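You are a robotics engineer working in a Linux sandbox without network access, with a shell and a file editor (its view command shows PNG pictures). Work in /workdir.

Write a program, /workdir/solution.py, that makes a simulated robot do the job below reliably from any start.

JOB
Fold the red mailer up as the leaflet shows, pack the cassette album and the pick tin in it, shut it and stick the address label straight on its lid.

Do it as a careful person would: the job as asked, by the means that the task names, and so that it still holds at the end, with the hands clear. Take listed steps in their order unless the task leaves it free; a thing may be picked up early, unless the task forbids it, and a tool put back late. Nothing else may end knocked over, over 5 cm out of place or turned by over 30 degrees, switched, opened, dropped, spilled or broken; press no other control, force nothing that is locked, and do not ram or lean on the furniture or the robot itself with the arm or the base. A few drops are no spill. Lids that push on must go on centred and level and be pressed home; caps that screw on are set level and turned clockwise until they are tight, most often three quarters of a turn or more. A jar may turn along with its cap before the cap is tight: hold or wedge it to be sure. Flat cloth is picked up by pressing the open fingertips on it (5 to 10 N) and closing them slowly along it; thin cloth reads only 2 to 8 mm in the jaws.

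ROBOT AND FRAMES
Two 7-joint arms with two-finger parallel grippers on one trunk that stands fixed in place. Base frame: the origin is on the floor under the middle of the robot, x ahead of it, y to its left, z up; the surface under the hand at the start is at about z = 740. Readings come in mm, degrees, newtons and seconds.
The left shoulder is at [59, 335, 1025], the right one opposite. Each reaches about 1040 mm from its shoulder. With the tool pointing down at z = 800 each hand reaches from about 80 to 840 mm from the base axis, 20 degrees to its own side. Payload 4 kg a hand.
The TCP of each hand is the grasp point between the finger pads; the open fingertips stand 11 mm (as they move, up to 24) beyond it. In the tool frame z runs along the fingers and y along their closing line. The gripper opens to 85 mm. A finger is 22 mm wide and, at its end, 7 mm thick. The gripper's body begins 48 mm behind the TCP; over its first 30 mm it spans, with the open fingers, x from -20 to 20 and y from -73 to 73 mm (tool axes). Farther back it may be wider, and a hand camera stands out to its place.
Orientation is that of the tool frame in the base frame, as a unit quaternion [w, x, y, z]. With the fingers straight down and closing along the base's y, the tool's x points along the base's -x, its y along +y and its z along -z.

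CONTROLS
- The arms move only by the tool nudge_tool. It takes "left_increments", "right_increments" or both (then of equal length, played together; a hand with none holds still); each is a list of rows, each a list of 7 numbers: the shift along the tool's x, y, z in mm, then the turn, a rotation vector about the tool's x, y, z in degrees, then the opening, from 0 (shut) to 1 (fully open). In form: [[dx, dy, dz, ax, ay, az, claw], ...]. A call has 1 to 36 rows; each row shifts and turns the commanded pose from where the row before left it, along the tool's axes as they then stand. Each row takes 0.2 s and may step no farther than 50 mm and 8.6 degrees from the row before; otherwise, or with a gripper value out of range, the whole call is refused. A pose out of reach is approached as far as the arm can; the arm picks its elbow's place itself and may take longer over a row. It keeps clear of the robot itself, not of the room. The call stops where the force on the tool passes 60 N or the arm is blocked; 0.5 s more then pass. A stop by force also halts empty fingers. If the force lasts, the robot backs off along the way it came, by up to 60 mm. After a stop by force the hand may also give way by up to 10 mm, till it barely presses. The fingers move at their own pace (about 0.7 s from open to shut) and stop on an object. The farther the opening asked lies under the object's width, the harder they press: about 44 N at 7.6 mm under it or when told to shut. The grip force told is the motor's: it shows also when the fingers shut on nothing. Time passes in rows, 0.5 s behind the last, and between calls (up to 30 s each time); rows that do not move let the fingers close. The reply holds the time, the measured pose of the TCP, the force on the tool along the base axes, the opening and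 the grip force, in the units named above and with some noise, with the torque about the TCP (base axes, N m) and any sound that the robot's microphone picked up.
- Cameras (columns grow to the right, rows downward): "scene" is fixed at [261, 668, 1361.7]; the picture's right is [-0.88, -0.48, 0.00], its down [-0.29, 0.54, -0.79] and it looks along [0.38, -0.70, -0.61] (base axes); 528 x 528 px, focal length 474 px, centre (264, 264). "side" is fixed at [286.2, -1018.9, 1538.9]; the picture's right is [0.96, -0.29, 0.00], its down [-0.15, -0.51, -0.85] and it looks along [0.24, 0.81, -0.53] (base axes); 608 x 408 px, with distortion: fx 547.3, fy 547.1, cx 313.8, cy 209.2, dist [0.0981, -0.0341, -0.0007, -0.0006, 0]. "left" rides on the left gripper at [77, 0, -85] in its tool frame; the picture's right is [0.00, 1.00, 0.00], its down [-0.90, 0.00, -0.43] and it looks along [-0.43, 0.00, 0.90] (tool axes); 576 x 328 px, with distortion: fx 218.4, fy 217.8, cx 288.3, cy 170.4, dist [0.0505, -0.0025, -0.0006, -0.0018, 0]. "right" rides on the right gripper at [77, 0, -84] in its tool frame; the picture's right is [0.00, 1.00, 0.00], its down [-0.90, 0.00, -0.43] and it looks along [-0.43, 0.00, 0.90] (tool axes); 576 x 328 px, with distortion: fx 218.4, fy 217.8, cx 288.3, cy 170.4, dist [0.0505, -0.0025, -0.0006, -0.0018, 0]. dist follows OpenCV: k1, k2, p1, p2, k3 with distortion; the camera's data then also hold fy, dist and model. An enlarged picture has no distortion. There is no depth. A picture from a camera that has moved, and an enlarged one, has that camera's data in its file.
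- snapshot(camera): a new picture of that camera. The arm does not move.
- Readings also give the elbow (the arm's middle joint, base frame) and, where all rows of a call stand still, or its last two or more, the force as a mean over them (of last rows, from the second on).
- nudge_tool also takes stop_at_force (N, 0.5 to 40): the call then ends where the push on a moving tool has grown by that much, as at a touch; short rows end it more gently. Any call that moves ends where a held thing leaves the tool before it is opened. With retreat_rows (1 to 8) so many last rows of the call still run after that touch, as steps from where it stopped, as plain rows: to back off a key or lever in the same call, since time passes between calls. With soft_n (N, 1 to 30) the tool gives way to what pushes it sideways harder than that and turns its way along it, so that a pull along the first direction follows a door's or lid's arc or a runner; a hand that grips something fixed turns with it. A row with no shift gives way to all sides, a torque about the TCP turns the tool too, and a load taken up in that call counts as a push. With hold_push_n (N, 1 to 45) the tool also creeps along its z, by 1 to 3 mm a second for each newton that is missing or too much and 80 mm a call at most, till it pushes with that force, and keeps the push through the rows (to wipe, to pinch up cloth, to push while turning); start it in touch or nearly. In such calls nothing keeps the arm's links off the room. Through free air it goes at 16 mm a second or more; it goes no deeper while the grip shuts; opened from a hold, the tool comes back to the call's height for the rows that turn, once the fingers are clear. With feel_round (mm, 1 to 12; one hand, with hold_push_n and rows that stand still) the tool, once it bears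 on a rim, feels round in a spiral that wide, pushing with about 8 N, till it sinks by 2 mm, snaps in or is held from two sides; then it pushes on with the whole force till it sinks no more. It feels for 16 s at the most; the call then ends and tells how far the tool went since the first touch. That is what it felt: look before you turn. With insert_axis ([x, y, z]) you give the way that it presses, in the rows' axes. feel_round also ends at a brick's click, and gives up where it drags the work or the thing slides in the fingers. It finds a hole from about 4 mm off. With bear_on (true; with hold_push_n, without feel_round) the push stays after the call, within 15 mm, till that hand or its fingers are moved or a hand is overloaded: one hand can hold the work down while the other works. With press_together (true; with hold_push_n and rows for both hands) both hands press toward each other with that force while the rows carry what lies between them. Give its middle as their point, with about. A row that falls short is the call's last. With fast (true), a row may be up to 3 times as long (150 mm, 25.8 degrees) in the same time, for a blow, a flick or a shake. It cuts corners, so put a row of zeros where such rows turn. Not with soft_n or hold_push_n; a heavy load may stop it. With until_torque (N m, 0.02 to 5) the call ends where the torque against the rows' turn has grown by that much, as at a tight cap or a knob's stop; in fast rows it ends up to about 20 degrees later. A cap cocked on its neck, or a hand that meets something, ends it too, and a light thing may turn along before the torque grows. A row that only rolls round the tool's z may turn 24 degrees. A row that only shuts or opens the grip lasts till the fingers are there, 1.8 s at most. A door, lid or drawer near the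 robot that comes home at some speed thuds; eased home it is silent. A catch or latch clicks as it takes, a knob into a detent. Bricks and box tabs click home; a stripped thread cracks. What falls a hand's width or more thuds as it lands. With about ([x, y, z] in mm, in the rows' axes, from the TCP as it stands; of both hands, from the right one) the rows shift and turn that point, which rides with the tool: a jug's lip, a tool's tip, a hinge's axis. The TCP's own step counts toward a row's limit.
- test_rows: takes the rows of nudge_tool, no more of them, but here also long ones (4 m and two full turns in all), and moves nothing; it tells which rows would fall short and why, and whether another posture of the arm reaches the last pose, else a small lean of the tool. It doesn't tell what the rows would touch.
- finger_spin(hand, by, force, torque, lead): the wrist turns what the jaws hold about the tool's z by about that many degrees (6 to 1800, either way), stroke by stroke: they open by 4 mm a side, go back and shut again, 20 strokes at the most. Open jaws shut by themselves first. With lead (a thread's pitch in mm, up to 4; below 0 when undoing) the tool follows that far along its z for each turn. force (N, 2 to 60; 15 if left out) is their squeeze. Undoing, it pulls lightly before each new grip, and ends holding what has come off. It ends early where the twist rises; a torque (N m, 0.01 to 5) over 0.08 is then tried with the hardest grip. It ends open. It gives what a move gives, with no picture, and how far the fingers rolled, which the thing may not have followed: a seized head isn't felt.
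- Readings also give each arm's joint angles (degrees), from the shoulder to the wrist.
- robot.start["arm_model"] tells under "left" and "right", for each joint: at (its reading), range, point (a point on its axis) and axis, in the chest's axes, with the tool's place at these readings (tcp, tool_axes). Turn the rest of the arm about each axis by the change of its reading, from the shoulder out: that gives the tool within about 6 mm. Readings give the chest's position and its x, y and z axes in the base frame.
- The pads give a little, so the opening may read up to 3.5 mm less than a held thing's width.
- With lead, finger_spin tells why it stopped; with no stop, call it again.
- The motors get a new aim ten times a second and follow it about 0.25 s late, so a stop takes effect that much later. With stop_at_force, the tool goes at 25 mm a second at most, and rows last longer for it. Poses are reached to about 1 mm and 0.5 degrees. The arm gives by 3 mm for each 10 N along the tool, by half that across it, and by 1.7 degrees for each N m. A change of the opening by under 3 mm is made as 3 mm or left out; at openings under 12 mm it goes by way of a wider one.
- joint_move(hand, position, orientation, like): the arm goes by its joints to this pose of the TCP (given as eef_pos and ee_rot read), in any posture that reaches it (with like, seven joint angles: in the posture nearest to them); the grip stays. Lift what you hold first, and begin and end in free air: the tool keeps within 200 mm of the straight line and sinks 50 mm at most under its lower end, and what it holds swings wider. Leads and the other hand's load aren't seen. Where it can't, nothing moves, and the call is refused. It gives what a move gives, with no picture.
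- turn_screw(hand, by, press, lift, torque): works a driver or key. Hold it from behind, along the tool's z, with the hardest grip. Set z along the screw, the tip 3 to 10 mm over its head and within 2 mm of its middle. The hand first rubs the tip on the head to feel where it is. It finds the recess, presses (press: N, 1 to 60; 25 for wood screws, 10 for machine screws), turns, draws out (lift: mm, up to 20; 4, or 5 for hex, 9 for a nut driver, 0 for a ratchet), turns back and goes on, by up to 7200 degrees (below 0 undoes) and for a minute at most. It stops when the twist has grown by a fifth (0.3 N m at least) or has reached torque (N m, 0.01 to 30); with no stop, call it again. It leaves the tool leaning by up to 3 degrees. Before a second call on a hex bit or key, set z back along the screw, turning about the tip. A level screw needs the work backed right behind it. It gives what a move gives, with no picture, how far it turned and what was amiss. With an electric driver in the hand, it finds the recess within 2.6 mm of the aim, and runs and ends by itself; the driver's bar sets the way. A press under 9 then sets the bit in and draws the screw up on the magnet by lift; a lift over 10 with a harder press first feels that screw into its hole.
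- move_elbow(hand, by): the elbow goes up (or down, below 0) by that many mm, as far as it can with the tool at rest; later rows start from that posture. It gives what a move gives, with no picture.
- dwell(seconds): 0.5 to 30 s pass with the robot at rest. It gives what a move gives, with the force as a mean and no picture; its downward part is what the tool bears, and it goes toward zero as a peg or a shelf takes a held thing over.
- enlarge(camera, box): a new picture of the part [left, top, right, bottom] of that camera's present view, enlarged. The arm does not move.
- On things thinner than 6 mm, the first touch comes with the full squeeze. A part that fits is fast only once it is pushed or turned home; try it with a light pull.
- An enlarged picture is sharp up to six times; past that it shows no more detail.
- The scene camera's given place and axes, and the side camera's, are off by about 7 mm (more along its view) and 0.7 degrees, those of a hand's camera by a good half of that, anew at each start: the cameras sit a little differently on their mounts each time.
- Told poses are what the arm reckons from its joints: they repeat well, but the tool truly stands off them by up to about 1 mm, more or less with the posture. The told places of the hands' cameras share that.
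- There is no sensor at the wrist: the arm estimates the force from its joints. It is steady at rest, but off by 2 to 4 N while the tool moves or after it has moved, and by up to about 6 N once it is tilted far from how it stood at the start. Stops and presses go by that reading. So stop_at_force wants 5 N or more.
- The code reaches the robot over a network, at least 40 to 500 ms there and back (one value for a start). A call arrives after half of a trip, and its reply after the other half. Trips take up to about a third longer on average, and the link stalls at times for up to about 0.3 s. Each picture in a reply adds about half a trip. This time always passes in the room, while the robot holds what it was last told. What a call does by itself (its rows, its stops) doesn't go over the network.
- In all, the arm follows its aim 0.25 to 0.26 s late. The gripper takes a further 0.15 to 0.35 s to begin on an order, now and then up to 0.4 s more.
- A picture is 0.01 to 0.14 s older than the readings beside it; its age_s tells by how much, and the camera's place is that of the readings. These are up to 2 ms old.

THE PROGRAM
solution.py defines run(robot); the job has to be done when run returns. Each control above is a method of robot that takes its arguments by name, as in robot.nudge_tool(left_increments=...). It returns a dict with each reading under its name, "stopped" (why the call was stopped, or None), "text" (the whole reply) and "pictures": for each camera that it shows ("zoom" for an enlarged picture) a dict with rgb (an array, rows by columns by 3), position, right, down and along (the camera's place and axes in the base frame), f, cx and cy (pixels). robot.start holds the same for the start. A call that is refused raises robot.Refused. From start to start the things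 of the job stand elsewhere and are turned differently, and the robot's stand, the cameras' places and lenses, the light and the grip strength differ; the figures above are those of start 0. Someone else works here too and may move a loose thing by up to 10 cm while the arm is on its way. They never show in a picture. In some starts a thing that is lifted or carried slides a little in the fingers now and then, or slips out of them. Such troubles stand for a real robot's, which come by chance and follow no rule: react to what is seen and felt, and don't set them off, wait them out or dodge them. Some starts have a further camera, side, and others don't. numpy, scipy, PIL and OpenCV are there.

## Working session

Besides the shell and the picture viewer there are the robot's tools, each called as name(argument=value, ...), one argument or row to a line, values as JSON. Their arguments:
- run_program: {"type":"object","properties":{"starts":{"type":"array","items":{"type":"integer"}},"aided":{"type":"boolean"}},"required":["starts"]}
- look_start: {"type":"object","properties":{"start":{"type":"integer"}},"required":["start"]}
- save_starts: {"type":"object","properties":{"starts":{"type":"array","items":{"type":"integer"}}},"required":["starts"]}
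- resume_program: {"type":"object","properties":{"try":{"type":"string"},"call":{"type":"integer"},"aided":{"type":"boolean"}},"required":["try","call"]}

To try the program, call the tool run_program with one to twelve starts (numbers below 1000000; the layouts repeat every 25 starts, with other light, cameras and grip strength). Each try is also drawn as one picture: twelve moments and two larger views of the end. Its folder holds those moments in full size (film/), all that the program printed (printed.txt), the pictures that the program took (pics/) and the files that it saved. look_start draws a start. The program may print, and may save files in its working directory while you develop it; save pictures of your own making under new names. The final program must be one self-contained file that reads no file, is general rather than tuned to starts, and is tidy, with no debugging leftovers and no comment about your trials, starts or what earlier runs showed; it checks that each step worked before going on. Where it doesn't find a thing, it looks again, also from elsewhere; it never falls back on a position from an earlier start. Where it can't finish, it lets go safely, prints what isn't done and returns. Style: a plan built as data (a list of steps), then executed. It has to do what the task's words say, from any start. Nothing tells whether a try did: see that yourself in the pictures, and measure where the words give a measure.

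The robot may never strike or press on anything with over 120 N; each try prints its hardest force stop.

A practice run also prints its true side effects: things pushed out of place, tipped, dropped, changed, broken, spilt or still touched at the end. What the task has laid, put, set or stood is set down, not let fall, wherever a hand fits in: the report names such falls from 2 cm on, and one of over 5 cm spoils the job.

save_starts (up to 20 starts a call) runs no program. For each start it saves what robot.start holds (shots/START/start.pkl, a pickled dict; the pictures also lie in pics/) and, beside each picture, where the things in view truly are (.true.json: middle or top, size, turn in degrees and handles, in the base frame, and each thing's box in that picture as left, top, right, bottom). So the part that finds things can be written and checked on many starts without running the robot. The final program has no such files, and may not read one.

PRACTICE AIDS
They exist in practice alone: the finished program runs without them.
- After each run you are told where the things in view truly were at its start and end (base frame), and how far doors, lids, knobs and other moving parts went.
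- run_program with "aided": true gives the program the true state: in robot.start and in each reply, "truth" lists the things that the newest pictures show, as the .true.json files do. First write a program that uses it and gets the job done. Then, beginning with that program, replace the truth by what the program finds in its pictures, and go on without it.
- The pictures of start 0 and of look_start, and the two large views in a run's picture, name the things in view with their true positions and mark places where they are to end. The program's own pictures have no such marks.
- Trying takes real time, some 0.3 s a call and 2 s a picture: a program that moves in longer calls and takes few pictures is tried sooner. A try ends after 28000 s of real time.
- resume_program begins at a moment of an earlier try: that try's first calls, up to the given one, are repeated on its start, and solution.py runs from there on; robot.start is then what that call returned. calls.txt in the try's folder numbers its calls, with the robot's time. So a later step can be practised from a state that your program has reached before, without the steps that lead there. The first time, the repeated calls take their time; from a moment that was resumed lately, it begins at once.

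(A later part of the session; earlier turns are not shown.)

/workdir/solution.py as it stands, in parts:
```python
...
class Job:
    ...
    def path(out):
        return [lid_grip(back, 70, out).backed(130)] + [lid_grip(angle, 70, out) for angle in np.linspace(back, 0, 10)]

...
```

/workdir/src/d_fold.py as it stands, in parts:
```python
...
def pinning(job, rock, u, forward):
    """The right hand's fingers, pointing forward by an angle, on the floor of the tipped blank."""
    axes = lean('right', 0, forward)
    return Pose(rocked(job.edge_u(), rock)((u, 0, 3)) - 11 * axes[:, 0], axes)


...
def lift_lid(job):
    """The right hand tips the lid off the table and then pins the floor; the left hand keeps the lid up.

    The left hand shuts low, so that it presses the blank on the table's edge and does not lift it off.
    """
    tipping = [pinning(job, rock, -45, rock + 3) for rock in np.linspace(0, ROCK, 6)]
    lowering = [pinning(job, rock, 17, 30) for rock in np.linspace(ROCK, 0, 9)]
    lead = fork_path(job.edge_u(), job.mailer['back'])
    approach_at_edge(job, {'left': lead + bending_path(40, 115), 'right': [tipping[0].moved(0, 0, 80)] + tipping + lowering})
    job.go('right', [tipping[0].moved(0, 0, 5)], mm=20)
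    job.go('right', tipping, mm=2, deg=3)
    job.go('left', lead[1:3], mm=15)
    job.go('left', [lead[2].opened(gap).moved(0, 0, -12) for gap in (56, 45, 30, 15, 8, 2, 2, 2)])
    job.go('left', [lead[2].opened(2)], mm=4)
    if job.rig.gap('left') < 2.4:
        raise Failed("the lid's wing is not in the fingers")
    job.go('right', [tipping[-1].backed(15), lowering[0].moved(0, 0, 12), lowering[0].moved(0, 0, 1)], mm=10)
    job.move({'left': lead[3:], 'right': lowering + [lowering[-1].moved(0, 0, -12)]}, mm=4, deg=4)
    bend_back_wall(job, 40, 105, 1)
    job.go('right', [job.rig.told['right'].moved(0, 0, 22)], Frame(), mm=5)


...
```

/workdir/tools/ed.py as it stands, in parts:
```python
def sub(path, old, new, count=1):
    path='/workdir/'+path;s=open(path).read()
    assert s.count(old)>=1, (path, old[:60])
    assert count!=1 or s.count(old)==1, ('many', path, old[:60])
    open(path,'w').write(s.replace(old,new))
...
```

```bash
cd /workdir && cat src/g_label.py; cat tools/devtail.py
```

```text
from f_shut import *


# ---------------------------------------------------------------------------------------------
# The label.  Its frame has y along its long side; the edge at -x hangs over the feeder.
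# ---------------------------------------------------------------------------------------------

LID_MIDDLE = vec(4, 0, 54)
PEEL = ((0, 4, 18), (2, 10, 28), (6, 20, 35), (13, 35, 35), (22, 52, 35), (33, 70, 35), (45, 95, 35), (45, 115, 30))


def label_grip(heading, gap):
    """Level fingers, one over the other, on the near right corner of the label."""
    return Pose(vec(-10 - 11 * np.sin(np.radians(heading)), -32, 0), rot(Z, heading) @ aim(X, -Y), gap)


def pitched(pose, angle):
    """The fingers pointing down by an angle."""
    return pose._replace(axes=rot(-pose.axes[:, 0], angle) @ pose.axes)


def peeling_path(heading):
    grip = label_grip(heading, 30).moved(0, 0, -1)
    way_in = [pitched(pose, 8) for pose in (grip.backed(50).moved(0, 0, 120), grip.backed(50).moved(0, 0, 8), grip)]
    return way_in + [Frame(grip.tip + [0, y, z], rot(X, 8 - tilt)) * pitched(Pose(vec(0, 0, 0), grip.axes), 8) for y, z, tilt in PEEL]


def has_label(job):
    return 0.15 < job.rig.gap('right') < 2


def peel_label(job):
    """Takes the label by its overhanging corner and peels it off along its length."""
    shape, state = job.find('label')
    frame = shape.frames(state)[0]
    paths = {heading: [frame * pose for pose in peeling_path(heading)] for heading in (75, 67, 60, 52, 45, 37, 30, 22, 15)}
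    job.label_heading = job.easiest('right', paths)
    path = paths[job.label_heading]
    job.reach('right', path, Frame())
    if not job.is_still_there(shape, state, [job.see('right')]):
        raise Failed('the label has been moved')
    if not job.feel('right', path[1:3], mm=10):
        job.go('right', [path[2].opened(gap) for gap in (20, 12, 6, 0, 0, 0)], Frame())
    if not has_label(job):
        job.go('right', path[2::-1], Frame(), mm=10)
        raise Failed('the label is not in the fingers')
    job.go('right', path[3:], Frame(), mm=4, deg=4)
    if not has_label(job):
        raise Failed('the label does not come off the feeder')


def look_at_lid(job, height):
    middle = job.box(LID_MIDDLE + height * Z)
    return [job.look('left', middle, 240, job.box.axes @ lean('left', *angles)) for angles in ((35, 0, 45), (25, 25, 0))]


def see_label(job, views, height, slope):
    """Finds the label over the middle of the lid.  Returns its frame, made level, in the mailer's."""
    middle = job.box(LID_MIDDLE + height * Z)
    expected = {'x': middle[0], 'y': middle[1], 'yaw': job.box.yaw, 'z': middle[2] - TABLE, 'slope': slope}
    fit = track(LABEL, expected, views, {'x': 8, 'y': 8, 'yaw': 8, 'z': 4, 'slope': 5})
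    if not fit.good:
        raise Failed('the label is not seen over the lid')
    return Frame(job.box.local(place(fit.state).origin), rot(Z, fit.state['yaw'] - job.box.yaw))


def on_lid(hand, u, v, height, out=20):
    return touching(lean(hand, out), LID_MIDDLE + [u, v, height], -Z)


def lowered(job, slope, height, tilt, gap=0.0, back=0.0):
    """The right hand with the label, whose far end is at a height over the lid."""
    grip = label_grip(job.label_heading, 0)
    knuckle_room = min(6, (75 - job.label_heading) / 3)
    end = Frame(LID_MIDDLE + [0, 45, height + knuckle_room], rot(X, -slope))
    return Pose(end(grip.backed(back).tip - [0, 45, 0]), rot(X, -tilt) @ grip.axes, gap)


def beside_lid(job, gap=0.0):
    """The right hand on its way to the lid or from it, far enough ahead for the wrist to pass the shoulder."""
    return lowered(job, 15, 70, 15, gap).moved(100 * np.cos(np.radians(job.label_heading)), -70, 0)


def make_room_for_label(job):
    """A hand that has the label from the front needs the box farther from the trunk."""
    short = 630 - job.mailer['x']
    if job.label_heading < 60 and short > 15:
        spots = ((-80, 100), (-80, 35), (short - 56, 35), (short - 80, 35), (short - 80, 100))
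        path = [touching(lean('left', 10, 15), vec(u, 0, z), X) for u, z in spots]
        job.approach({'left': path})
        job.go('left', path[1:2], mm=15)
        job.go('left', path[2:], mm=5)
        job.mailer['x'] += short


def aim_label(job):
    """Holds the label over the lid and sees how it hangs in the fingers."""
    for _ in range(3):
        job.measure(['left'], {'back': 2, 'lid': 3})
        job.reach('right', [beside_lid(job), lowered(job, 15, 45, 15), lowered(job, 8.5, 0, 24, 0, 45)])
        job.go('right', [lowered(job, 15, 45, 15), lowered(job, 15, 25, 15)], mm=10)
        views = look_at_lid(job, 28)
        if job.is_still_there(MAILER, job.mailer, views):
            break
    seen = see_label(job, views, 28, 24)
    back = rot(Z, -seen.yaw)
    foreshortening = 3 * Y
    job.label_aim = job.box * Frame(LID_MIDDLE * [1, 1, 0] + foreshortening - back @ seen.origin, back)


def stick_label(job):
    """Lays the label's far end on the lid.  The left hand holds it down while the right one comes off the glue."""
    def lower(*stages, **options):
        job.go('right', [lowered(job, *stage) for stage in stages], job.label_aim, **options)

    job.reach('left', [on_lid('left', 0, 60, 70), on_lid('left', 0, 14, 0)])
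    lower((15, 25, 15), (15, 6, 15), (12, -1, 20), mm=3)
    job.go('left', [on_lid('left', 0, 36, 14)], mm=15)
    job.go('left', [on_lid('left', 0, 36, -8)], mm=3)
    lower((9.5, 0, 24), mm=3)
    job.go('left', [on_lid('left', 0, 12, -9)], mm=3)
    lower(*[(10.5, 0, 24, 12)] * 4)
    lower(*[(10.5, 0, 24, 12, back) for back in (8, 16, 30, 45)], mm=3)
    job.go('right', [lowered(job, 10.5, 20, 24, 12, 45), beside_lid(job, 12).moved(0, -50, 0)], mm=15)
    job.go('left', [on_lid('left', 0, 12, 8)], mm=5)
    job.go('left', [on_lid('left', 0, 60, 70)])


def smooth_label(job):
    """Strokes the label down, lane by lane, while the right hand keeps the box from sliding."""
    job.measure(['left'], {'back': 2, 'lid': 3})
    hold = on_lid('right', -5, -82, 0, 40)
    job.approach({'right': [hold.backed(70), hold], 'left': [on_lid('left', 0, 60, 90), on_lid('left', 0, -42, 0)]})
    job.go('right', [hold.moved(0, 0, 8)], mm=15)
    job.go('right', [hold.moved(0, 0, -9)], mm=3)
    for u in (0, -20, 20):
        job.go('left', [on_lid('left', u, 40, 8)], mm=15)
        job.go('left', [on_lid('left', u, 40, -6), on_lid('left', u, -44, -6), on_lid('left', u, -42, 8)], mm=4)
    job.go('left', [on_lid('left', 0, 40, 70)])
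    job.go('right', [hold.moved(0, 0, 8)], mm=4)
    job.go('right', [hold.backed(100)])
    job.measure(SIDE, {'back': 2, 'lid': 3})
    seen = see_label(job, look_at_lid(job, 0), 0, 0)
    if np.abs(seen.origin - LID_MIDDLE)[:2].max() > 12 or abs(seen.yaw) > 6:
        raise Failed('the label is not straight on the lid')


def withdraw(job):
    for hand in SIDE:
        job.park(hand)
# ---- development only ----
import pickle,os,sys,time,json,traceback,glob
np.set_printoptions(precision=1,suppress=True,linewidth=200)
class Spy:
    def __init__(s,robot): s.robot=robot;s.start=robot.start;s.Refused=robot.Refused;s.n=0;s.T={};s.fresh=[];s.t=0;s.take(robot.start)
    def take(s,r):
        s.fresh=[t['name'] for t in r.get('truth') or []];s.T.update({t['name']:t for t in r.get('truth') or []});s.t=r.get('time_s',s.t)
    def __getattr__(s,k):
        def call(**kw):
            r=getattr(s.robot,k)(**kw);s.n+=1;s.take(r);return r
        return call
NAMES={'front':'front wall','back':'back wall','lid':'lid','flap':'tuck flap'}
for _h in SIDE: NAMES.update({f'{_h} {a}':f'{_h} {b}' for a,b in(('front ear','front ear'),('back ear','back ear'),('wing','lid wing'),('outer','outer wall'),('ridge','wall top'),('inner','inner wall'))})
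def short(k): return {'front':'FW','back':'BW','lid':'L','flap':'TF'}.get(k,k) if ' ' not in k else ''.join(w[0] for w in k.split()).upper()
def true_mailer(spy):
    m=spy.T.get('red mailer')
    if not m: return {}
    return dict(x=m['centre'][0],y=m['centre'][1],yaw=m['yaw']+90,**{k:spy.T['red mailer '+v]['now'] for k,v in NAMES.items() if 'red mailer '+v in spy.T})
def truth_line(spy):
    t=true_mailer(spy)
    if not t: return ''
    m=spy.T['red mailer']
    return f"T({t['x']:.0f},{t['y']:.0f},{t['yaw']:.0f}"+(f" z{m['centre'][2]-741:.0f} t{m['tilt']}" if m['tilt']>1 else '')+') '+' '.join(f'{short(k)}={v:.0f}' for k,v in t.items() if k in NAMES and abs(v)>2.5 and 'red mailer '+NAMES[k] in spy.fresh)
TRUE={'cassette':'cassette album','tin':'pick tin','label':'address label'}
def thing_line(spy,name):
    t=spy.T.get(TRUE[name]);return f"{name}{'' if TRUE[name] in spy.fresh else '(old)'}{[round(v) for v in t['centre']]} y{wrap(t['yaw']+90,180):.0f} t{t['tilt']}" if t else ''
def run(robot):
    spy=Spy(robot);log=open('log.txt','w');shots=[];opts=dict(a.split('=') for a in ARGS)
    def say(*a): print(f'{spy.n} {spy.t:.0f}s',*a,file=log,flush=True)
    first=0
    if 'arm_model' in robot.start and not robot.start.get('time_s'): job=Job(spy)
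    else:
        d=min((pickle.load(open(f,'rb')) for r in opts['from'].split(',') for f in glob.glob(f'/workdir/runs/{r.replace(".","_start")+("" if "." in r else "*")}/state*.pkl')),key=lambda d:abs(d['t']-robot.start.get('time_s',d['t']))+sum(np.abs(np.array(d['reply'][h+'_joint angles'])-robot.start[h+'_joint angles']).sum() for h in SIDE))
        spy.start=d['start'];job=Job(spy);first=d['index'];spy.n=d['n'];spy.T={**d['T'],**spy.T};job.rig.reply=robot.start;spy.t=d['t']
        job.rig.told={h:Pose(*p) for h,p in d['told'].items()}
        for k,(fix,table) in d['cams'].items(): job.cameras[k].fix,job.cameras[k].table=fix,table
        job.__dict__.update({k:(Frame(*v[1:]) if isinstance(v,tuple) and v[0]=='Frame' else v) for k,v in d['rest'].items()});job.mailer={**dict.fromkeys(PANELS,0.),**job.mailer};job.things={k:(THINGS[k].shapes[i],st) for k,(i,st) in d['things'].items()}
        first=[s.name for s in PLAN].index(d['name']) if d['name'] in [s.name for s in PLAN] else first
    def save(index):
        if not spy.n: return
        spy.dwell(seconds=0.5)
        pickle.dump(dict(index=index,name=PLAN[index].name if index<len(PLAN) else '',n=spy.n,t=spy.t,T=spy.T,start={k:(v if k!='pictures' else dict.fromkeys(v)) for k,v in spy.start.items()},reply=job.rig.reply,told={h:tuple(p) for h,p in job.rig.told.items()},
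            cams={k:(c.fix,c.table) for k,c in job.cameras.items()},things={k:(THINGS[k].shapes.index(s),st) for k,(s,st) in job.things.items()},
            rest={k:(v if not isinstance(v,Frame) else ('Frame',v.origin,v.axes)) for k,v in job.__dict__.items() if k not in('rig','cameras','things') and (isinstance(v,Frame) or not callable(v))}),open(f'state{index:02d}.pkl','wb'))
    def wrapped(obj,name,after):
        f=getattr(obj,name)
        def g(*a,**k):
            r=f(*a,**k);after(r,a,k);return r
        setattr(obj,name,g)
    def where():
        fr=[f for f in traceback.extract_stack() if f.name not in('g','action','where','moved','move','go','run','carry_out','<listcomp>','fitted','<dictcomp>') and f.filename==traceback.extract_stack()[-1].filename]
        return '/'.join(f'{f.name}:{f.lineno}' for f in fr[:1]+fr[1:][-1:])
    def moved(r,a,k):
        w=where();rig=job.rig;quiet=('reach' in w and not r and all(np.abs(rig.force(h)).max()<6 for h in a[0]))
        if quiet: return
        box=job.box if job.mailer else Frame()
        hs=' '.join(f"{h[0]}{box.local(rig.measured(h).tip).round().astype(int).tolist()} F{rig.force(h).round().astype(int).tolist()} e{np.linalg.norm(rig.measured(h).tcp-rig.told[h].tcp):.0f} g{rig.gap(h):.1f}".replace(', ',',') for h in a[0])
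        heard=[l for l in rig.reply['text'].split('\n') if not l.startswith(('left','right','chest','time'))]
        say(w,hs,truth_line(spy),*[thing_line(spy,n) for n in TRUE if n in ' '.join(f.name+' '+(f.line or '') for f in traceback.extract_stack()[:-2])+current[0] and 'survey' not in w],r or '',heard or '')
    current=['']
    wrapped(job.rig,'move',moved)
    wrapped(job.rig,'settle',lambda r,a,k:r or say('UNSETTLED',a[0],where()))
    wrapped(job.rig,'swing',lambda r,a,k:say('swing',a[0],job.rig.joints(a[0])[0].round().astype(int).tolist(),job.rig.reply['stopped'] or ''))
    see=job.see
    def see2(camera):
        pic=spy.snapshot(camera=camera)['pictures'][camera];balls=np.vstack([job.rig.balls(h) for h in SIDE])
        v=View(job.cameras[camera],pic,balls);v.number=len(shots)
        shots.append(dict(cam=camera,n=spy.n,pic={**{k:x for k,x in pic.items() if k!='rgb'},'png':cv2.imencode('.png',np.ascontiguousarray(pic['rgb'][...,:3]))[1]},balls=balls,T=dict(spy.T),fresh=spy.fresh));return v
    job.see=see2;fits=[]
    g=globals();track0=g['track']
    def fitted(shape,expected,views,doubts,*a,**k):
        t0=time.time();f=track0(shape,expected,views,doubts,*a,**k);name=[n for n,v in g.items() if v is shape][0]
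        fits.append(dict(shape=name,expected=dict(expected),views=[v.number for v in views],doubts=doubts,state=dict(f.state),cams={k:(c.fix,c.table) for k,c in job.cameras.items()},where=where(),true=true_mailer(spy)))
        t=true_mailer(spy) if shape is MAILER else {}
        say(f'  FIT{len(fits)-1}',where().split('/')[0],name,' '.join(f"{k if k in('x','y','yaw','z') else short(k)}={f.state[k]:.1f}"+(f'({f.state[k]-t[k]:+.1f})' if k in t else '') for k in doubts),f'm={f.match:.2f} n={f.count}',*[thing_line(spy,n) for n in TRUE if n.upper() in name],f'{time.time()-t0:.1f}s');return f
    g['track']=fitted
    t0=time.time();result='all done'
    try:
        if 'remedy' in opts:
            job.rig.told={h:job.rig.measured(h) for h in SIDE};PLAN[first].remedy(job)
        for index in range(first,min(len(PLAN),int(opts.get('to',99))+1)):
            step=PLAN[index];save(index);say(f'== {index} {step.name}');current[0]=step.name
            def action(*a,step=step):
                try: return step.action(*a)
                except Failed as e: say('FAILED',e,[f'{f.name}:{f.lineno}' for f in traceback.extract_tb(e.__traceback__)][1:]);raise
            carry_out(job,step._replace(action=action))
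        save(index+1)
    except (Failed,robot.Refused) as e:
        result=f'failed at {index} {step.name}: {e}'
        if 'let_go' in g and 'letgo' in opts: let_go(job)
    except Exception: result='CRASH '+traceback.format_exc()[-600:]
    say('END',result,truth_line(spy),*[thing_line(spy,n) for n in TRUE]);print(result,f'{spy.t:.0f}s',f'real {time.time()-t0:.0f}s')
    pickle.dump((shots,fits),open('shots.pkl','wb'))
```

```bash
cd /workdir && python3 - <<'EOF'
import sys
sys.path.insert(0,'tools')
from ed import *
sub('src/d_fold.py','''    """
    tipping = [pinning(job, rock, -45, rock + 3)''','''    """
    if job.mailer['back'] > 35:
        return
    tipping = [pinning(job, rock, -45, rock + 3)''')
EOF
python3 tools/build.py && cat > tools/unused.py <<'EOF'
import ast,collections,builtins
src=open('/workdir/solution.py').read();t=ast.parse(src)
loads=collections.Counter()
for n in ast.walk(t):
    if isinstance(n,ast.Name) and isinstance(n.ctx,ast.Load): loads[n.id]+=1
    if isinstance(n,ast.Attribute) and isinstance(n.ctx,ast.Load): loads[n.attr]+=1
defs=[]
for n in t.body:
    if isinstance(n,(ast.FunctionDef,ast.ClassDef)):
        defs.append(n.name)
        if isinstance(n,ast.ClassDef): defs+=[m.name for m in n.body if isinstance(m,ast.FunctionDef) and not m.name.startswith('__')]
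    elif isinstance(n,ast.Assign):
        defs+=[x.id for tg in n.targets for x in ast.walk(tg) if isinstance(x,ast.Name)]
    elif isinstance(n,(ast.Import,ast.ImportFrom)): defs+=[(a.asname or a.name) for a in n.names]
print('unused top:',[d for d in defs if not loads[d]])
top=[n.name for n in t.body if isinstance(n,(ast.FunctionDef,ast.ClassDef))]
print('dups:',[k for k,v in collections.Counter(top).items() if v>1])
for f in ast.walk(t):
    if isinstance(f,ast.FunctionDef):
        st={n.id for n in ast.walk(f) if isinstance(n,ast.Name) and isinstance(n.ctx,ast.Store)}|{a.arg for a in f.args.args}
        ld={n.id for n in ast.walk(f) if isinstance(n,ast.Name) and isinstance(n.ctx,ast.Load)}
        u=st-ld-{'_','self'}
        if u: print('unused local',f.name,u)
attrs={n.attr for n in ast.walk(t) if isinstance(n,ast.Attribute) and isinstance(n.ctx,ast.Store)}
print('unused attrs',[a for a in attrs if not loads[a]])
allst={n.id for n in ast.walk(t) if isinstance(n,ast.Name) and isinstance(n.ctx,ast.Store)}|{a.arg for n in ast.walk(t) if isinstance(n,ast.arguments) for a in n.args+n.kwonlyargs+[x for x in (n.vararg,n.kwarg) if x]}|set(defs)|{n.name for n in ast.walk(t) if isinstance(n,(ast.FunctionDef,ast.ExceptHandler))}
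print('undefined',{n.id for n in ast.walk(t) if isinstance(n,ast.Name) and isinstance(n.ctx,ast.Load)}-allst-set(dir(builtins)))
print('lines',src.count('\n'),'longest',max(map(len,src.split('\n'))), 'over 130:',sum(len(l)>130 for l in src.split('\n')))
EOF
python3 tools/unused.py; grep -n "truth\|open(\|print(\|pickle" solution.py; cat src/b_see.py
```

```text
unused top: ['run']
dups: []
unused attrs []
undefined set()
lines 1917 longest 134 over 130: 3
1916:            print(f'Stopped: {reason}.  Not done:', '; '.join(step.name for step in PLAN[index:]))
from a_base import *


# ---------------------------------------------------------------------------------------------
# Shapes of the things
# ---------------------------------------------------------------------------------------------

def mirrored(half):
    return half + [(u, -v) for u, v in half[::-1]]


def mailer_panels():
    """Name: parent, a point on the crease, its axis and the outline, all in the flat blank."""
    panels = {
        'floor': (None, None, None, mirrored([(-54, 88), (54, 88)])),
        'front': ('floor', (-54, 0), Y, mirrored([(-54, 85), (-104, 85), (-104, 10.5), (-96.5, 7.5)])),
        'back': ('floor', (54, 0), -Y, mirrored([(54, 85), (105, 85)])),
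        'lid': ('back', (105, 0), -Y, mirrored([(105, 76), (209, 76)])),
        'flap': ('lid', (209, 0), -Y, mirrored([(209, 72), (235, 71.5), (247, 65), (253, 52)])),
    }
    sides = (
        ('front ear', 'front', 85, [(-56, 85), (-56, 129.5), (-60.5, 133.5), (-86, 133.5), (-100, 109), (-102, 85)]),
        ('back ear', 'back', 85, [(57, 85), (57, 129.5), (61.5, 133.5), (86.5, 133.5), (100.5, 109), (102.5, 85)]),
        ('wing', 'lid', 77, [(106, 76), (113, 89), (122, 99), (133, 107.5), (152, 118), (187.5, 118), (202.5, 76)]),
        ('outer', 'floor', 88.5, [(-55, 88), (-55, 139), (55, 139), (55, 88)]),
        ('ridge', '{} outer', 139.5, [(-50.5, 139), (-50.5, 146), (50.5, 146), (50.5, 139)]),
        ('inner', '{} ridge', 146, [(-50.5, 146), (-47.5, 193.5), (47.5, 193.5), (50.5, 146)]),
    )
    for side, s in SIDE.items():
        for name, parent, crease, outline in sides:
            panels[f'{side} {name}'] = (parent.format(side), (0, s * crease), s * X, [(u, s * v) for u, v in outline])
    return panels


PANELS = mailer_panels()


def fold(angles):
    """Where each panel of the flat blank has gone, with the creases at these angles."""
    frames = {}
    for name, (parent, point, axis, _) in PANELS.items():
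        frames[name] = frames[parent] * hinge(vec(*point, 1.5), axis, angles.get(name, 0)) if parent else Frame()
    return frames


def rectangle(length, width, corner=0.0):
    arc = np.radians([0, 30, 60, 90] if corner else [0])
    quarter = [(length / 2 - corner + corner * np.cos(a), width / 2 - corner + corner * np.sin(a)) for a in arc]
    return mirrored(quarter + [(-u, v) for u, v in quarter[::-1]])


def dotted(outline, spacing=4.0):
    corners = np.array(outline, float)
    points = []
    for a, b in zip(corners, np.roll(corners, -1, 0)):
        n = max(1, int(round(np.linalg.norm(b - a) / spacing)))
        points += [a + (b - a) * k / n for k in range(n)]
    return np.column_stack([points, np.zeros(len(points))])


PLACE = ('x', 'y', 'yaw')


def place(state):
    return on_table(*(state[key] for key in PLACE))


class Shape:
    """Flat faces of one colour.  A state (a dict of numbers) says where they are."""

    def __init__(self, colour, outlines, frames, thickness=0.0):
        self.colour, self.frames, self.thickness = colour, frames, thickness
        self.loops = [dotted(outline) for outline in outlines]
        self.starts = np.cumsum([0] + [len(loop) for loop in self.loops])
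        self.next = np.concatenate([np.roll(np.arange(a, b), -1) for a, b in zip(self.starts, self.starts[1:])])

    def faces(self, state):
        """Points round the faces, and the faces' normals there."""
        frames = self.frames(state)
        return (np.vstack([f(loop) for f, loop in zip(frames, self.loops)]),
                np.repeat([f.axes[:, 2] for f in frames], np.diff(self.starts), 0))

    def pixels(self, faces, view, fix=None):
        points, normals = faces
        facing = np.sign(np.sum((view.frame.origin - points) * normals, 1, keepdims=True))
        return view.project(points + normals * facing * self.thickness / 2, fix)

    def draw(self, pixels, size, scale=1.0):
        mask = np.zeros(size, np.uint8)
        for loop in np.split(pixels, self.starts[1:-1]):
            loop = loop[np.isfinite(loop[:, 0])]
            if len(loop) > 2:
                cv2.fillPoly(mask, [np.round(((loop + 0.5) * scale - 0.5) * 8).astype(np.int32)], 1, shift=3)
        return mask


def slab(colour, outline, frame, thickness=0.0):
    return Shape(colour, [outline], lambda state: [place(state) * Frame(state.get('z', 0) * Z) * frame], thickness)


MAILER = Shape('red', [panel[3] for panel in PANELS.values()],
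               lambda state: [place(state) * f * Frame(1.5 * Z) for f in fold(state).values()], 3.0)
CASSETTE_STANDING = slab('yellow', rectangle(69, 109), Frame(34.5 * Z, rot(Y, -90)), 17.0)
CASSETTE_LYING = slab('yellow', rectangle(69, 109), Frame(17 * Z))
CASSETTE_PACKED = slab('not red', rectangle(69, 109), Frame(17 * Z))
TIN = slab('teal', rectangle(53, 83, 9), Frame(20 * Z))
LABEL_ON_FEEDER = slab('white', rectangle(60, 90), Frame(75.5 * Z))
LABEL = Shape('white', [rectangle(60, 90)], lambda state: [place(state) * Frame(state['z'] * Z, rot(X, -state['slope']))])


# ---------------------------------------------------------------------------------------------
# Pictures
# ---------------------------------------------------------------------------------------------

class Camera:
    """What is learnt of a camera: how it really sits (shift and turn) and the table's colour in it."""

    def __init__(self, on_hand):
        self.fix = np.zeros(6)
        self.doubt = np.repeat([4.0, 0.5] if on_hand else [8.0, 0.8], 3)
        self.table = None


class View:
    """One picture, free of distortion, and which of its pixels the robot may hide."""

    COARSE = 0.5

    def __init__(self, camera, picture, balls):
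        self.camera = camera
        self.focal = vec(picture['f'], picture.get('fy', picture['f']))
        self.centre = vec(picture['cx'], picture['cy']) - 0.5
        axes = np.column_stack([picture[key] for key in ('right', 'down', 'along')])
        self.frame = Frame(picture['position'], Rotation.from_matrix(axes).as_matrix())
        rgb = np.ascontiguousarray(picture['rgb'][..., :3], np.float32)
        self.size = rgb.shape[:2]
        inside = np.ones(self.size, np.float32)
        if 'dist' in picture:
            matrix = np.array([[self.focal[0], 0, self.centre[0]], [0, self.focal[1], self.centre[1]], [0, 0, 1]])
            rgb, inside = (cv2.undistort(image, matrix, np.array(picture['dist'], float)) for image in (rgb, inside))
        self.rgb = cv2.GaussianBlur(rgb, (0, 0), 0.6) + 3
        self.inside = cv2.erode(inside, np.ones((5, 5)), borderValue=0) > 0.99
        self.hidden = self.covered(balls)
        if camera.table is None:
            camera.table = self.table_colour()
        self.rgb /= camera.table
        self.redness, self.blueness = (np.log(self.rgb[..., k] / self.rgb[..., 1]) for k in (0, 2))
        self.table = (np.hypot(self.redness, self.blueness) < 0.09) & (self.rgb[..., 1] > 0.4)
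        self.trusted = self.inside & (self.table | ~self.hidden)
        self.paints = {}

    def project(self, points, fix=None):
        fix = self.camera.fix if fix is None else fix
        seen = (self.frame.local(points) - fix[:3]) @ turned(fix[3:])
        depth = np.where(seen[..., 2:] > 12, seen[..., 2:], np.nan)
        return seen[..., :2] / depth * self.focal + self.centre

    def sample(self, image, pixels):
        pixels = np.nan_to_num(pixels, nan=-9).astype(np.float32)
        flat = pixels.reshape(len(pixels), -1, 2)
        values = cv2.remap(image.astype(np.float32), flat[..., 0], flat[..., 1], cv2.INTER_LINEAR)
        return values.reshape(pixels.shape[:-1] + image.shape[2:])

    def covered(self, balls):
        rows, columns = np.mgrid[1.5:self.size[0]:4, 1.5:self.size[1]:4]
        rays = np.dstack([(np.dstack([columns, rows]) - self.centre) / self.focal, np.ones_like(rows)])
        centres = self.frame.local(balls[:, :3])
        distance = np.linalg.norm(centres, axis=1)
        radius = balls[:, 3] + 0.015 * distance
        along = rays / np.linalg.norm(rays, axis=2, keepdims=True) @ centres.T
        hit = (along > 0) & (distance ** 2 - along ** 2 < radius ** 2) & (distance > 1.3 * radius)
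        return cv2.resize(hit.any(2).astype(np.float32), self.size[::-1]) > 0.1

    def table_colour(self):
        grid = np.dstack([*np.mgrid[560:880:10, -450:450:10], np.full((32, 90), TABLE)])
        pixels = self.project(grid)
        colours = self.sample(self.rgb, pixels)[self.sample(self.inside & ~self.hidden, pixels) > 0.9]
        plain = colours[colours.max(1) < 1.6 * colours.min(1)]
        if len(plain) < 100:
            raise Failed('the table is not in view')
        return np.median(plain[plain[:, 1] >= np.median(plain[:, 1])], 0)

    def paint(self, colour):
        """The pixels of a colour, a picture that fades evenly at its border, and a coarse map of votes."""
        if colour not in self.paints:
            red, green, blue = self.rgb.transpose(2, 0, 1)
            if colour == 'red':
                mask, level = (self.redness > 0.42) & (self.blueness > -0.25) & (red - green > 0.06), red - green
            elif colour == 'not red':
                mask, level = ~self.paint('red')[0] & (green > 0.3), green
            elif colour == 'teal':
                mask, level = (self.redness < -0.4) & (self.blueness < 0.3) & (green - red > 0.1), green - red
            elif colour == 'yellow':
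                mask, level = (self.blueness < -0.33) & (np.abs(self.redness - 0.1) < 0.2) & (green - blue > 0.1), green - blue
            else:
                bright = blue > np.maximum(0.95, 0.8 * cv2.dilate(blue, np.ones((21, 21))))
                mask, level = (self.blueness > 0.06) & (np.abs(self.redness) < 0.15) & bright, blue
            if colour not in ('red', 'not red'):
                mask = hulls(mask)
            votes = np.where(mask & self.inside, 1.0, -1.0 * self.trusted).astype(np.float32)
            self.paints[colour] = mask, level, cv2.resize(votes, None, fx=self.COARSE, fy=self.COARSE,
                                                          interpolation=cv2.INTER_AREA)
        return self.paints[colour]


def hulls(mask):
    """Fills out the blobs of a mask over the print on them."""
    mask = cv2.morphologyEx(mask.astype(np.uint8), cv2.MORPH_OPEN, np.ones((2, 2), np.uint8))
    mask = cv2.morphologyEx(mask, cv2.MORPH_CLOSE, np.ones((5, 5), np.uint8))
    for contour in cv2.findContours(mask, cv2.RETR_EXTERNAL, cv2.CHAIN_APPROX_SIMPLE)[0]:
        cv2.fillConvexPoly(mask, cv2.convexHull(contour), 1)
    return mask > 0


# ---------------------------------------------------------------------------------------------
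# Fitting shapes to pictures
# ---------------------------------------------------------------------------------------------

def agreement(shape, state, views):
    """Coarse pixels of the shape's colour inside its outline, less those of other colours."""
    faces, total = shape.faces(state), 0.0
    for view in views:
        votes = view.paint(shape.colour)[2]
        total += float(np.sum(votes * shape.draw(shape.pixels(faces, view), votes.shape, view.COARSE)))
    return total


def climb(shape, state, views, doubts, sizes=(1.0, 0.5, 0.25)):
    """Changes one number after the other, within about its doubt, while the agreement grows."""
    start, state = state, dict(state)

    def merit(trial):
        return agreement(shape, trial, views) - 6 * sum(((trial[k] - start[k]) / d) ** 2 for k, d in doubts.items())

    best = merit(state)
    for size in sizes:
        for _ in range(4):
            before = best
            for key, doubt in doubts.items():
                for step in (size * doubt, -size * doubt):
                    trial = {**state, key: state[key] + step}
                    score = merit(trial)
                    if score > best:
                        best, state = score, trial
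                        break
            if best == before:
                break
    return state


def border(shape, faces, view, reach):
    """Compares a shape's outline with a picture.

    Returns the outline's points that should be seen, their outward directions, and how many
    pixels farther out the colour really ends (nan where it does not within reach).
    """
    pixels = shape.pixels(faces, view)
    drawn = shape.draw(pixels, view.size)
    along = pixels[shape.next] - pixels
    with np.errstate(invalid='ignore', divide='ignore'):
        normal = along[:, ::-1] * [1, -1] / np.linalg.norm(along, axis=1, keepdims=True)
    middle = pixels + along / 2
    beside = view.sample(drawn, middle[:, None] + normal[:, None] * vec(-3.5, -2, 2, 3.5)[:, None])
    balance = beside[:, :2].mean(1) - beside[:, 2:].mean(1)
    normal *= np.sign(balance)[:, None]
    index = np.flatnonzero((np.abs(balance) > 0.9) & (view.sample(view.trusted, middle + 3 * normal) > 0.9))
    if not len(index):
        return index, np.zeros((0, 2)), np.zeros(0)
    offsets = np.arange(-reach - 3, reach + 4)
    line = middle[index, None] + normal[index, None] * offsets[:, None]
    mask, level, _ = view.paint(shape.colour)
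    painted, trusted = view.sample(mask, line) > 0.5, view.sample(view.trusted, line) > 0.5
    ends = painted[:, 1:-5] & painted[:, 2:-4] & ~painted[:, 3:-3] & ~painted[:, 4:-2] & trusted[:, 5:-1]
    nearest = np.argmin(np.where(ends, np.abs(offsets[2:-4] + 0.5), 1e9), 1)
    rows = np.arange(len(index))
    profile = view.sample(level, line)[rows[:, None], nearest[:, None] + np.arange(6)]
    high, low = profile[:, :3].max(1, keepdims=True), profile[:, 3:].min(1, keepdims=True)
    share = np.clip((profile - low) / np.maximum(high - low, 1e-3), 0, 1)
    falling = np.maximum.accumulate(share[:, ::-1], 1)[:, ::-1]
    miss = offsets[nearest] - 0.5 + falling.sum(1)
    return index, normal[index], np.where(ends[rows, nearest], miss, np.nan)


class Fit(namedtuple('Fit', 'state spread match count')):
    """A state, how unsure its numbers are, the share of the outline that fits, and its length."""

    @property
    def good(self):
        return self.match > 0.65 and self.count > 30

    @property
    def merit(self):
        return self.match ** 3 * self.count


def refine(shape, state, views, doubts, expected=None, calibrate=False, reaches=(10, 8, 6, 4, 3, 3)):
    """Lays a shape's outline on the border of its colour; may also find how the cameras really sit."""
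    state, expected, keys = dict(state), expected or state, list(doubts)
    cameras = list({id(view.camera): view.camera for view in views}.values()) if calibrate else []
    prior = np.concatenate([[doubts[k] for k in keys]] + [camera.doubt for camera in cameras]) ** -2.0
    for reach in reaches:
        faces = shape.faces(state)
        nudged = [shape.faces({**state, key: state[key] + 0.1}) for key in keys]
        away = np.concatenate([[state[k] - expected[k] for k in keys]] + [camera.fix for camera in cameras])
        normal, pull, misses = np.diag(prior), -prior * away, []
        for view in views:
            index, outward, miss = border(shape, faces, view, reach)
            misses.append(miss)
            moved = [shape.pixels(f, view) for f in nudged]
            base = shape.pixels(faces, view)
            for camera in cameras:
                moved += [shape.pixels(faces, view, camera.fix + 0.1 * e) if camera is view.camera else base
                          for e in np.eye(6)]
            change = (np.array(moved) - base) / 0.1
            slope = np.nan_to_num(np.sum((change[:, index] + change[:, shape.next[index]]) / 2 * outward, 2).T)
            miss = np.nan_to_num(miss, nan=1e3)
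            weight = 0.25 * np.maximum(0, 1 - (miss / (reach + 0.5)) ** 2) ** 2 / (1 + (miss / (reach / 3)) ** 2)
            normal = normal + slope.T @ (slope * weight[:, None])
            pull = pull + slope.T @ (weight * miss)
        step = np.linalg.solve(normal, pull)
        for key, change in zip(keys, step):
            state[key] += change
        for camera, change in zip(cameras, step[len(keys):].reshape(-1, 6)):
            camera.fix = camera.fix + change
    misses = np.nan_to_num(np.concatenate(misses), nan=9)
    spread = dict(zip(keys, np.sqrt(np.diag(np.linalg.inv(normal)))))
    return Fit(state, spread, float(np.mean(np.abs(misses) < 2)) if len(misses) else 0.0, len(misses))


def track(shape, expected, views, doubts):
    """Finds a shape near where it is expected."""
    return refine(shape, climb(shape, expected, views, doubts), views, doubts, expected)


def search(shape, known, views, turns, doubts, span=(-550, 550)):
    """Finds a shape anywhere on the table, within a span of y."""
    xs, ys = np.mgrid[400:1000:5, span[0]:span[1]:5].astype(float)
    points = shape.faces({**known, 'x': 0, 'y': 0, 'yaw': 0})[0]
    middle, size = points.mean(0), np.ptp(points, axis=0)
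    grid = np.dstack([xs, ys, np.full_like(xs, middle[2])])
    votes = 0
    for view in views:
        pixels = view.project(grid)
        mask = view.paint(shape.colour)[0]
        votes = votes + view.sample(np.where(mask, 1.0, -1.0 * view.trusted), pixels)
    blur = max(1.5, size[:2].min() / 20)
    votes = np.subtract(*(cv2.GaussianBlur(np.maximum(votes, 0), (0, 0), k * blur) for k in (1, 3)))
    wide = {'x': size.max() / 10, 'y': size.max() / 10, 'yaw': 10}
    fits = []
    for _ in range(6):
        peak = np.unravel_index(np.argmax(votes), votes.shape)
        if fits and votes[peak] < 0.02:
            break
        guesses = [{**known, **dict(zip('xy', grid[peak] - rot(Z, yaw) @ middle)), 'yaw': yaw} for yaw in turns]
        for guess in sorted(guesses, key=lambda guess: -agreement(shape, guess, views))[:2]:
            fits.append(refine(shape, climb(shape, guess, views, wide), views, {**wide, **doubts}))
        votes[np.hypot(xs - xs[peak], ys - ys[peak]) < size.max() * 0.6] = 0
    return max(fits, key=lambda fit: fit.merit)


def table_edge(views):
    """The x of the table's near edge, as a line over y: its slope and its x at y = 0."""
    xs, ys = np.mgrid[400:640:1, -400:400:8].astype(float)
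    found = []
    for view in views:
        pixels = view.project(np.dstack([xs, ys, np.full_like(xs, TABLE)]))
        table = view.sample(view.table, pixels) > 0.5
        free = view.sample(view.trusted & ~view.paint('red')[0], pixels) > 0.9
        level = view.sample(view.rgb[..., 2], pixels)
        for j in range(xs.shape[1]):
            runs = np.convolve(table[:, j], np.ones(25), 'valid') == 25
            i = int(np.argmax(runs))
            if runs[i] and i > 12 and free[i - 12:i + 12, j].all() and level[i - 8, j] < 0.8 * level[i + 6, j]:
                profile = level[i - 8:i + 7, j]
                share = np.clip((profile - profile[:6].min()) / (profile[-1] - profile[:6].min()), 0, 1)
                found.append((ys[0, j], xs[i + 6, 0] + 0.5 - share.sum()))
    if len(found) < 20:
        raise Failed("the table's edge is not in view")
    y, x = np.array(found).T
    line = vec(0, np.median(x))
    for limit in (12, 5, 2.5):
        near = np.abs(x - np.polyval(line, y)) < limit
        line = np.polyfit(y[near], x[near], 1)
    return line
```

run_program(
  starts=[105,117,100,101,102,103,104,106,107,108,109,110],
)

```text
start 105: the program ran to its end; ended at 572 s after 245 calls; force stops 0; side effects: none; picture: runs/091_start105/film.png
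truly, at the start (base frame, mm): red mailer middle [637.0, -168.0, 741.0], turned -76.0 degrees; cassette album middle [853.0, 138.0, 774.0], turned -51.0 degrees; red mailer inside top [641.0, -167.0, 743.0], turned -76.0 degrees; pick tin middle [598.0, 176.0, 750.0], turned -96.0 degrees; address label middle [745.0, -375.0, 816.0], turned -109.0 degrees; red mailer left inner wall middle [596.0, -2.0, 741.0], turned to 0.0 degrees (shut 90.0, open 0.0); red mailer right front ear middle [587.0, -292.0, 741.0], turned to -0.0 degrees (shut 90.0, open 0.0); red mailer front wall middle [560.0, -187.0, 741.0], turned to 0.0 degrees (shut 90.0, open 0.0); red mailer left wall top middle [603.0, -30.0, 741.0], turned to 0.0 degrees (shut 90.0, open 0.0); red mailer left outer wall middle [610.0, -58.0, 741.0], turned to -0.0 degrees (shut 90.0, open 0.0); red mailer left front ear middle [535.0, -82.0, 741.0], turned to -0.0 degrees (shut 90.0, open 0.0); red mailer right outer wall middle [665.0, -279.0, 741.0], turned to -0.0 degrees (shut 90.0, open 0.0); red mailer right wall top middle [672.0, -307.0, 741.0], turned to 0.0 degrees (shut 90.0, open 0.0); red mailer right inner wall middle [678.0, -334.0, 741.0], turned to 0.0 degrees (shut 90.0, open 0.0); red mailer left back ear middle [687.0, -44.0, 741.0], turned to 0.0 degrees (shut 90.0, open 0.0); red mailer right back ear middle [739.0, -255.0, 741.0], turned to 0.0 degrees (shut 90.0, open 0.0)
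truly, at the end (base frame, mm): red mailer middle [637.0, -168.0, 741.0], turned -76.0 degrees; cassette album middle [853.0, 138.0, 774.0], turned -51.0 degrees; red mailer inside top [641.0, -167.0, 743.0], turned -76.0 degrees; pick tin middle [598.0, 176.0, 750.0], turned -96.0 degrees; address label middle [745.0, -375.0, 816.0], turned -109.0 degrees; label feeder middle [795.0, -393.0, 777.0], turned -109.0 degrees; red mailer right inner wall middle [678.0, -334.0, 741.0], turned to 0.0 degrees (shut 90.0, open 0.0); red mailer right wall top middle [672.0, -307.0, 741.0], turned to 0.0 degrees (shut 90.0, open 0.0); red mailer right outer wall middle [665.0, -279.0, 741.0], turned to -0.0 degrees (shut 90.0, open 0.0); red mailer right back ear middle [739.0, -255.0, 741.0], turned to 0.0 degrees (shut 90.0, open 0.0); red mailer right front ear middle [587.0, -292.0, 741.0], turned to -0.0 degrees (shut 90.0, open 0.0); red mailer right lid wing middle [814.0, -223.0, 741.0], turned to 0.0 degrees (shut 90.0, open 0.0); red mailer back wall middle [715.0, -149.0, 741.0], turned to -0.0 degrees (shut 90.0, open 0.0); red mailer front wall middle [560.0, -187.0, 741.0], turned to 0.0 degrees (shut 90.0, open 0.0); red mailer lid middle [790.0, -130.0, 741.0], turned to -0.0 degrees (shut 90.0, open 0.0); red mailer left inner wall middle [596.0, -2.0, 741.0], turned to 0.0 degrees (shut 90.0, open 0.0)
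truly, parts that move: red mailer left inner wall turns from 90 (shut) to 0 (open) degrees: 0 at the start, 0 to 0 on the way, 0 at the end; red mailer right front ear turns from 90 (shut) to 0 (open) degrees: -0 at the start, -0 to -0 on the way, -0 at the end; red mailer front wall turns from 90 (shut) to 0 (open) degrees: 0 at the start, 0 to 0 on the way, 0 at the end; red mailer left wall top turns from 90 (shut) to 0 (open) degrees: 0 at the start, 0 to 0 on the way, 0 at the end; red mailer left outer wall turns from 90 (shut) to 0 (open) degrees: -0 at the start, -0 to -0 on the way, -0 at the end; red mailer left front ear turns from 90 (shut) to 0 (open) degrees: -0 at the start, -0 to -0 on the way, -0 at the end; red mailer right outer wall turns from 90 (shut) to 0 (open) degrees: -0 at the start, -0 to -0 on the way, -0 at the end; red mailer right wall top turns from 90 (shut) to 0 (open) degrees: 0 at the start, 0 to 0 on the way, 0 at the end
Stopped: the label is not to be found.  Not done: find the things; bring the blank to the table's edge; raise the front wall; lift the lid off the table; raise the back wall; hold the back wall; fold the right ears in; square the front wall; fold and lock the right wall; hold the right wall; lean the lid back; fold the left ears in; fold and lock the left wall; move the box in from the edge; lay the cassette flat; pack the cassette; pack the tin; hold the lid upright; fold the lid's right wing in; fold the lid's left wing in; let go of the right wing; tuck the flap in; press the lid shut; peel the label off; make room for the hand with the label; line the label up over the lid; stick the label on the lid; smooth the label down; take the hands away

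start 117: the program ran to its end; ended at 1205 s after 460 calls; force stops 0; side effects: none; picture: runs/091_start117/film.png
truly, at the start (base frame, mm): red mailer middle [595.0, -31.0, 741.0], turned -84.0 degrees; cassette album middle [859.0, 250.0, 774.0], turned -110.0 degrees; red mailer inside top [599.0, -31.0, 743.0], turned -84.0 degrees; pick tin middle [722.0, 334.0, 750.0], turned -92.0 degrees; address label middle [739.0, -320.0, 816.0], turned -54.0 degrees; red mailer right front ear middle [529.0, -147.0, 741.0], turned to -0.0 degrees (shut 90.0, open 0.0); red mailer right wall top middle [610.0, -173.0, 741.0], turned to 0.0 degrees (shut 90.0, open 0.0); red mailer right outer wall middle [607.0, -144.0, 741.0], turned to -0.0 degrees (shut 90.0, open 0.0); red mailer right inner wall middle [613.0, -201.0, 741.0], turned to 0.0 degrees (shut 90.0, open 0.0); red mailer front wall middle [516.0, -40.0, 741.0], turned to 0.0 degrees (shut 90.0, open 0.0); red mailer right back ear middle [684.0, -131.0, 741.0], turned to 0.0 degrees (shut 90.0, open 0.0); red mailer left front ear middle [506.0, 68.0, 741.0], turned to -0.0 degrees (shut 90.0, open 0.0); red mailer left inner wall middle [577.0, 139.0, 741.0], turned to 0.0 degrees (shut 90.0, open 0.0); red mailer left wall top middle [580.0, 111.0, 741.0], turned to 0.0 degrees (shut 90.0, open 0.0); red mailer back wall middle [674.0, -23.0, 741.0], turned to -0.0 degrees (shut 90.0, open 0.0); red mailer left outer wall middle [583.0, 82.0, 741.0], turned to -0.0 degrees (shut 90.0, open 0.0)
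truly, at the end (base frame, mm): red mailer middle [630.0, -11.0, 741.0], turned -92.0 degrees; cassette album middle [620.0, -13.0, 751.0], turned -91.0 degrees; red mailer inside top [634.0, -11.0, 743.0], turned -92.0 degrees; pick tin middle [624.0, -22.0, 770.0], turned -92.0 degrees; address label middle [636.0, -13.0, 792.0], turned -92.0 degrees; red mailer right wall top middle [628.0, -96.0, 793.0], turned to 88.5 degrees (shut 90.0, open 0.0); red mailer right front ear middle [596.0, -95.0, 767.0], turned to 89.4 degrees (shut 90.0, open 0.0); red mailer left wall top middle [632.0, 74.0, 793.0], turned to 89.4 degrees (shut 90.0, open 0.0); red mailer right outer wall middle [627.0, -100.0, 767.0], turned to 89.4 degrees (shut 90.0, open 0.0); red mailer left front ear middle [601.0, 75.0, 767.0], turned to 89.4 degrees (shut 90.0, open 0.0); red mailer right inner wall middle [628.0, -92.0, 768.0], turned to 90.7 degrees (shut 90.0, open 0.0); red mailer right lid wing middle [634.0, -84.0, 772.0], turned to 103.2 degrees (shut 90.0, open 0.0); red mailer left outer wall middle [633.0, 78.0, 767.0], turned to 89.4 degrees (shut 90.0, open 0.0); red mailer left inner wall middle [632.0, 70.0, 768.0], turned to 89.8 degrees (shut 90.0, open 0.0); red mailer right back ear middle [660.0, -97.0, 768.0], turned to 89.4 degrees (shut 90.0, open 0.0); red mailer left lid wing middle [638.0, 62.0, 772.0], turned to 103.2 degrees (shut 90.0, open 0.0)
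truly, parts that move: red mailer right front ear turns from 90 (shut) to 0 (open) degrees: -0 at the start, -27.9 to 154.7 on the way, 89.4 at the end; red mailer right wall top turns from 90 (shut) to 0 (open) degrees: 0 at the start, 0 to 93.5 on the way, 88.5 at the end; red mailer right outer wall turns from 90 (shut) to 0 (open) degrees: -0 at the start, -0 to 90.5 on the way, 89.4 at the end; red mailer right inner wall turns from 90 (shut) to 0 (open) degrees: 0 at the start, 0 to 109.3 on the way, 90.7 at the end; red mailer front wall turns from 90 (shut) to 0 (open) degrees: 0 at the start, 0 to 146.5 on the way, 86.9 at the end; red mailer right back ear turns from 90 (shut) to 0 (open) degrees: 0 at the start, 0 to 167.1 on the way, 89.4 at the end; red mailer left front ear turns from 90 (shut) to 0 (open) degrees: -0 at the start, -27.9 to 161.3 on the way, 89.4 at the end; red mailer left inner wall turns from 90 (shut) to 0 (open) degrees: 0 at the start, 0 to 110 on the way, 89.8 at the end

start 100: the program ran to its end; ended at 1205 s after 452 calls; force stops 0; side effects: none; picture: runs/091_start100/film.png
truly, at the start (base frame, mm): red mailer middle [629.0, 0.0, 741.0], turned -79.0 degrees; cassette album middle [771.0, 270.0, 774.0], turned -113.0 degrees; red mailer inside top [633.0, 0.0, 743.0], turned -79.0 degrees; pick tin middle [542.0, 293.0, 750.0], turned -105.0 degrees; address label middle [583.0, -301.0, 816.0], turned -116.0 degrees; red mailer right front ear middle [573.0, -122.0, 741.0], turned to -0.0 degrees (shut 90.0, open 0.0); red mailer right outer wall middle [650.0, -112.0, 741.0], turned to -0.0 degrees (shut 90.0, open 0.0); red mailer right wall top middle [656.0, -141.0, 741.0], turned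 to 0.0 degrees (shut 90.0, open 0.0); red mailer front wall middle [551.0, -15.0, 741.0], turned to 0.0 degrees (shut 90.0, open 0.0); red mailer right inner wall middle [661.0, -168.0, 741.0], turned to 0.0 degrees (shut 90.0, open 0.0); label feeder middle [631.0, -324.0, 777.0], turned -116.0 degrees; red mailer right back ear middle [726.0, -92.0, 741.0], turned to 0.0 degrees (shut 90.0, open 0.0); red mailer left front ear middle [531.0, 91.0, 741.0], turned to -0.0 degrees (shut 90.0, open 0.0); red mailer left inner wall middle [596.0, 168.0, 741.0], turned to 0.0 degrees (shut 90.0, open 0.0); red mailer back wall middle [707.0, 15.0, 741.0], turned to -0.0 degrees (shut 90.0, open 0.0); red mailer left wall top middle [601.0, 140.0, 741.0], turned to 0.0 degrees (shut 90.0, open 0.0)
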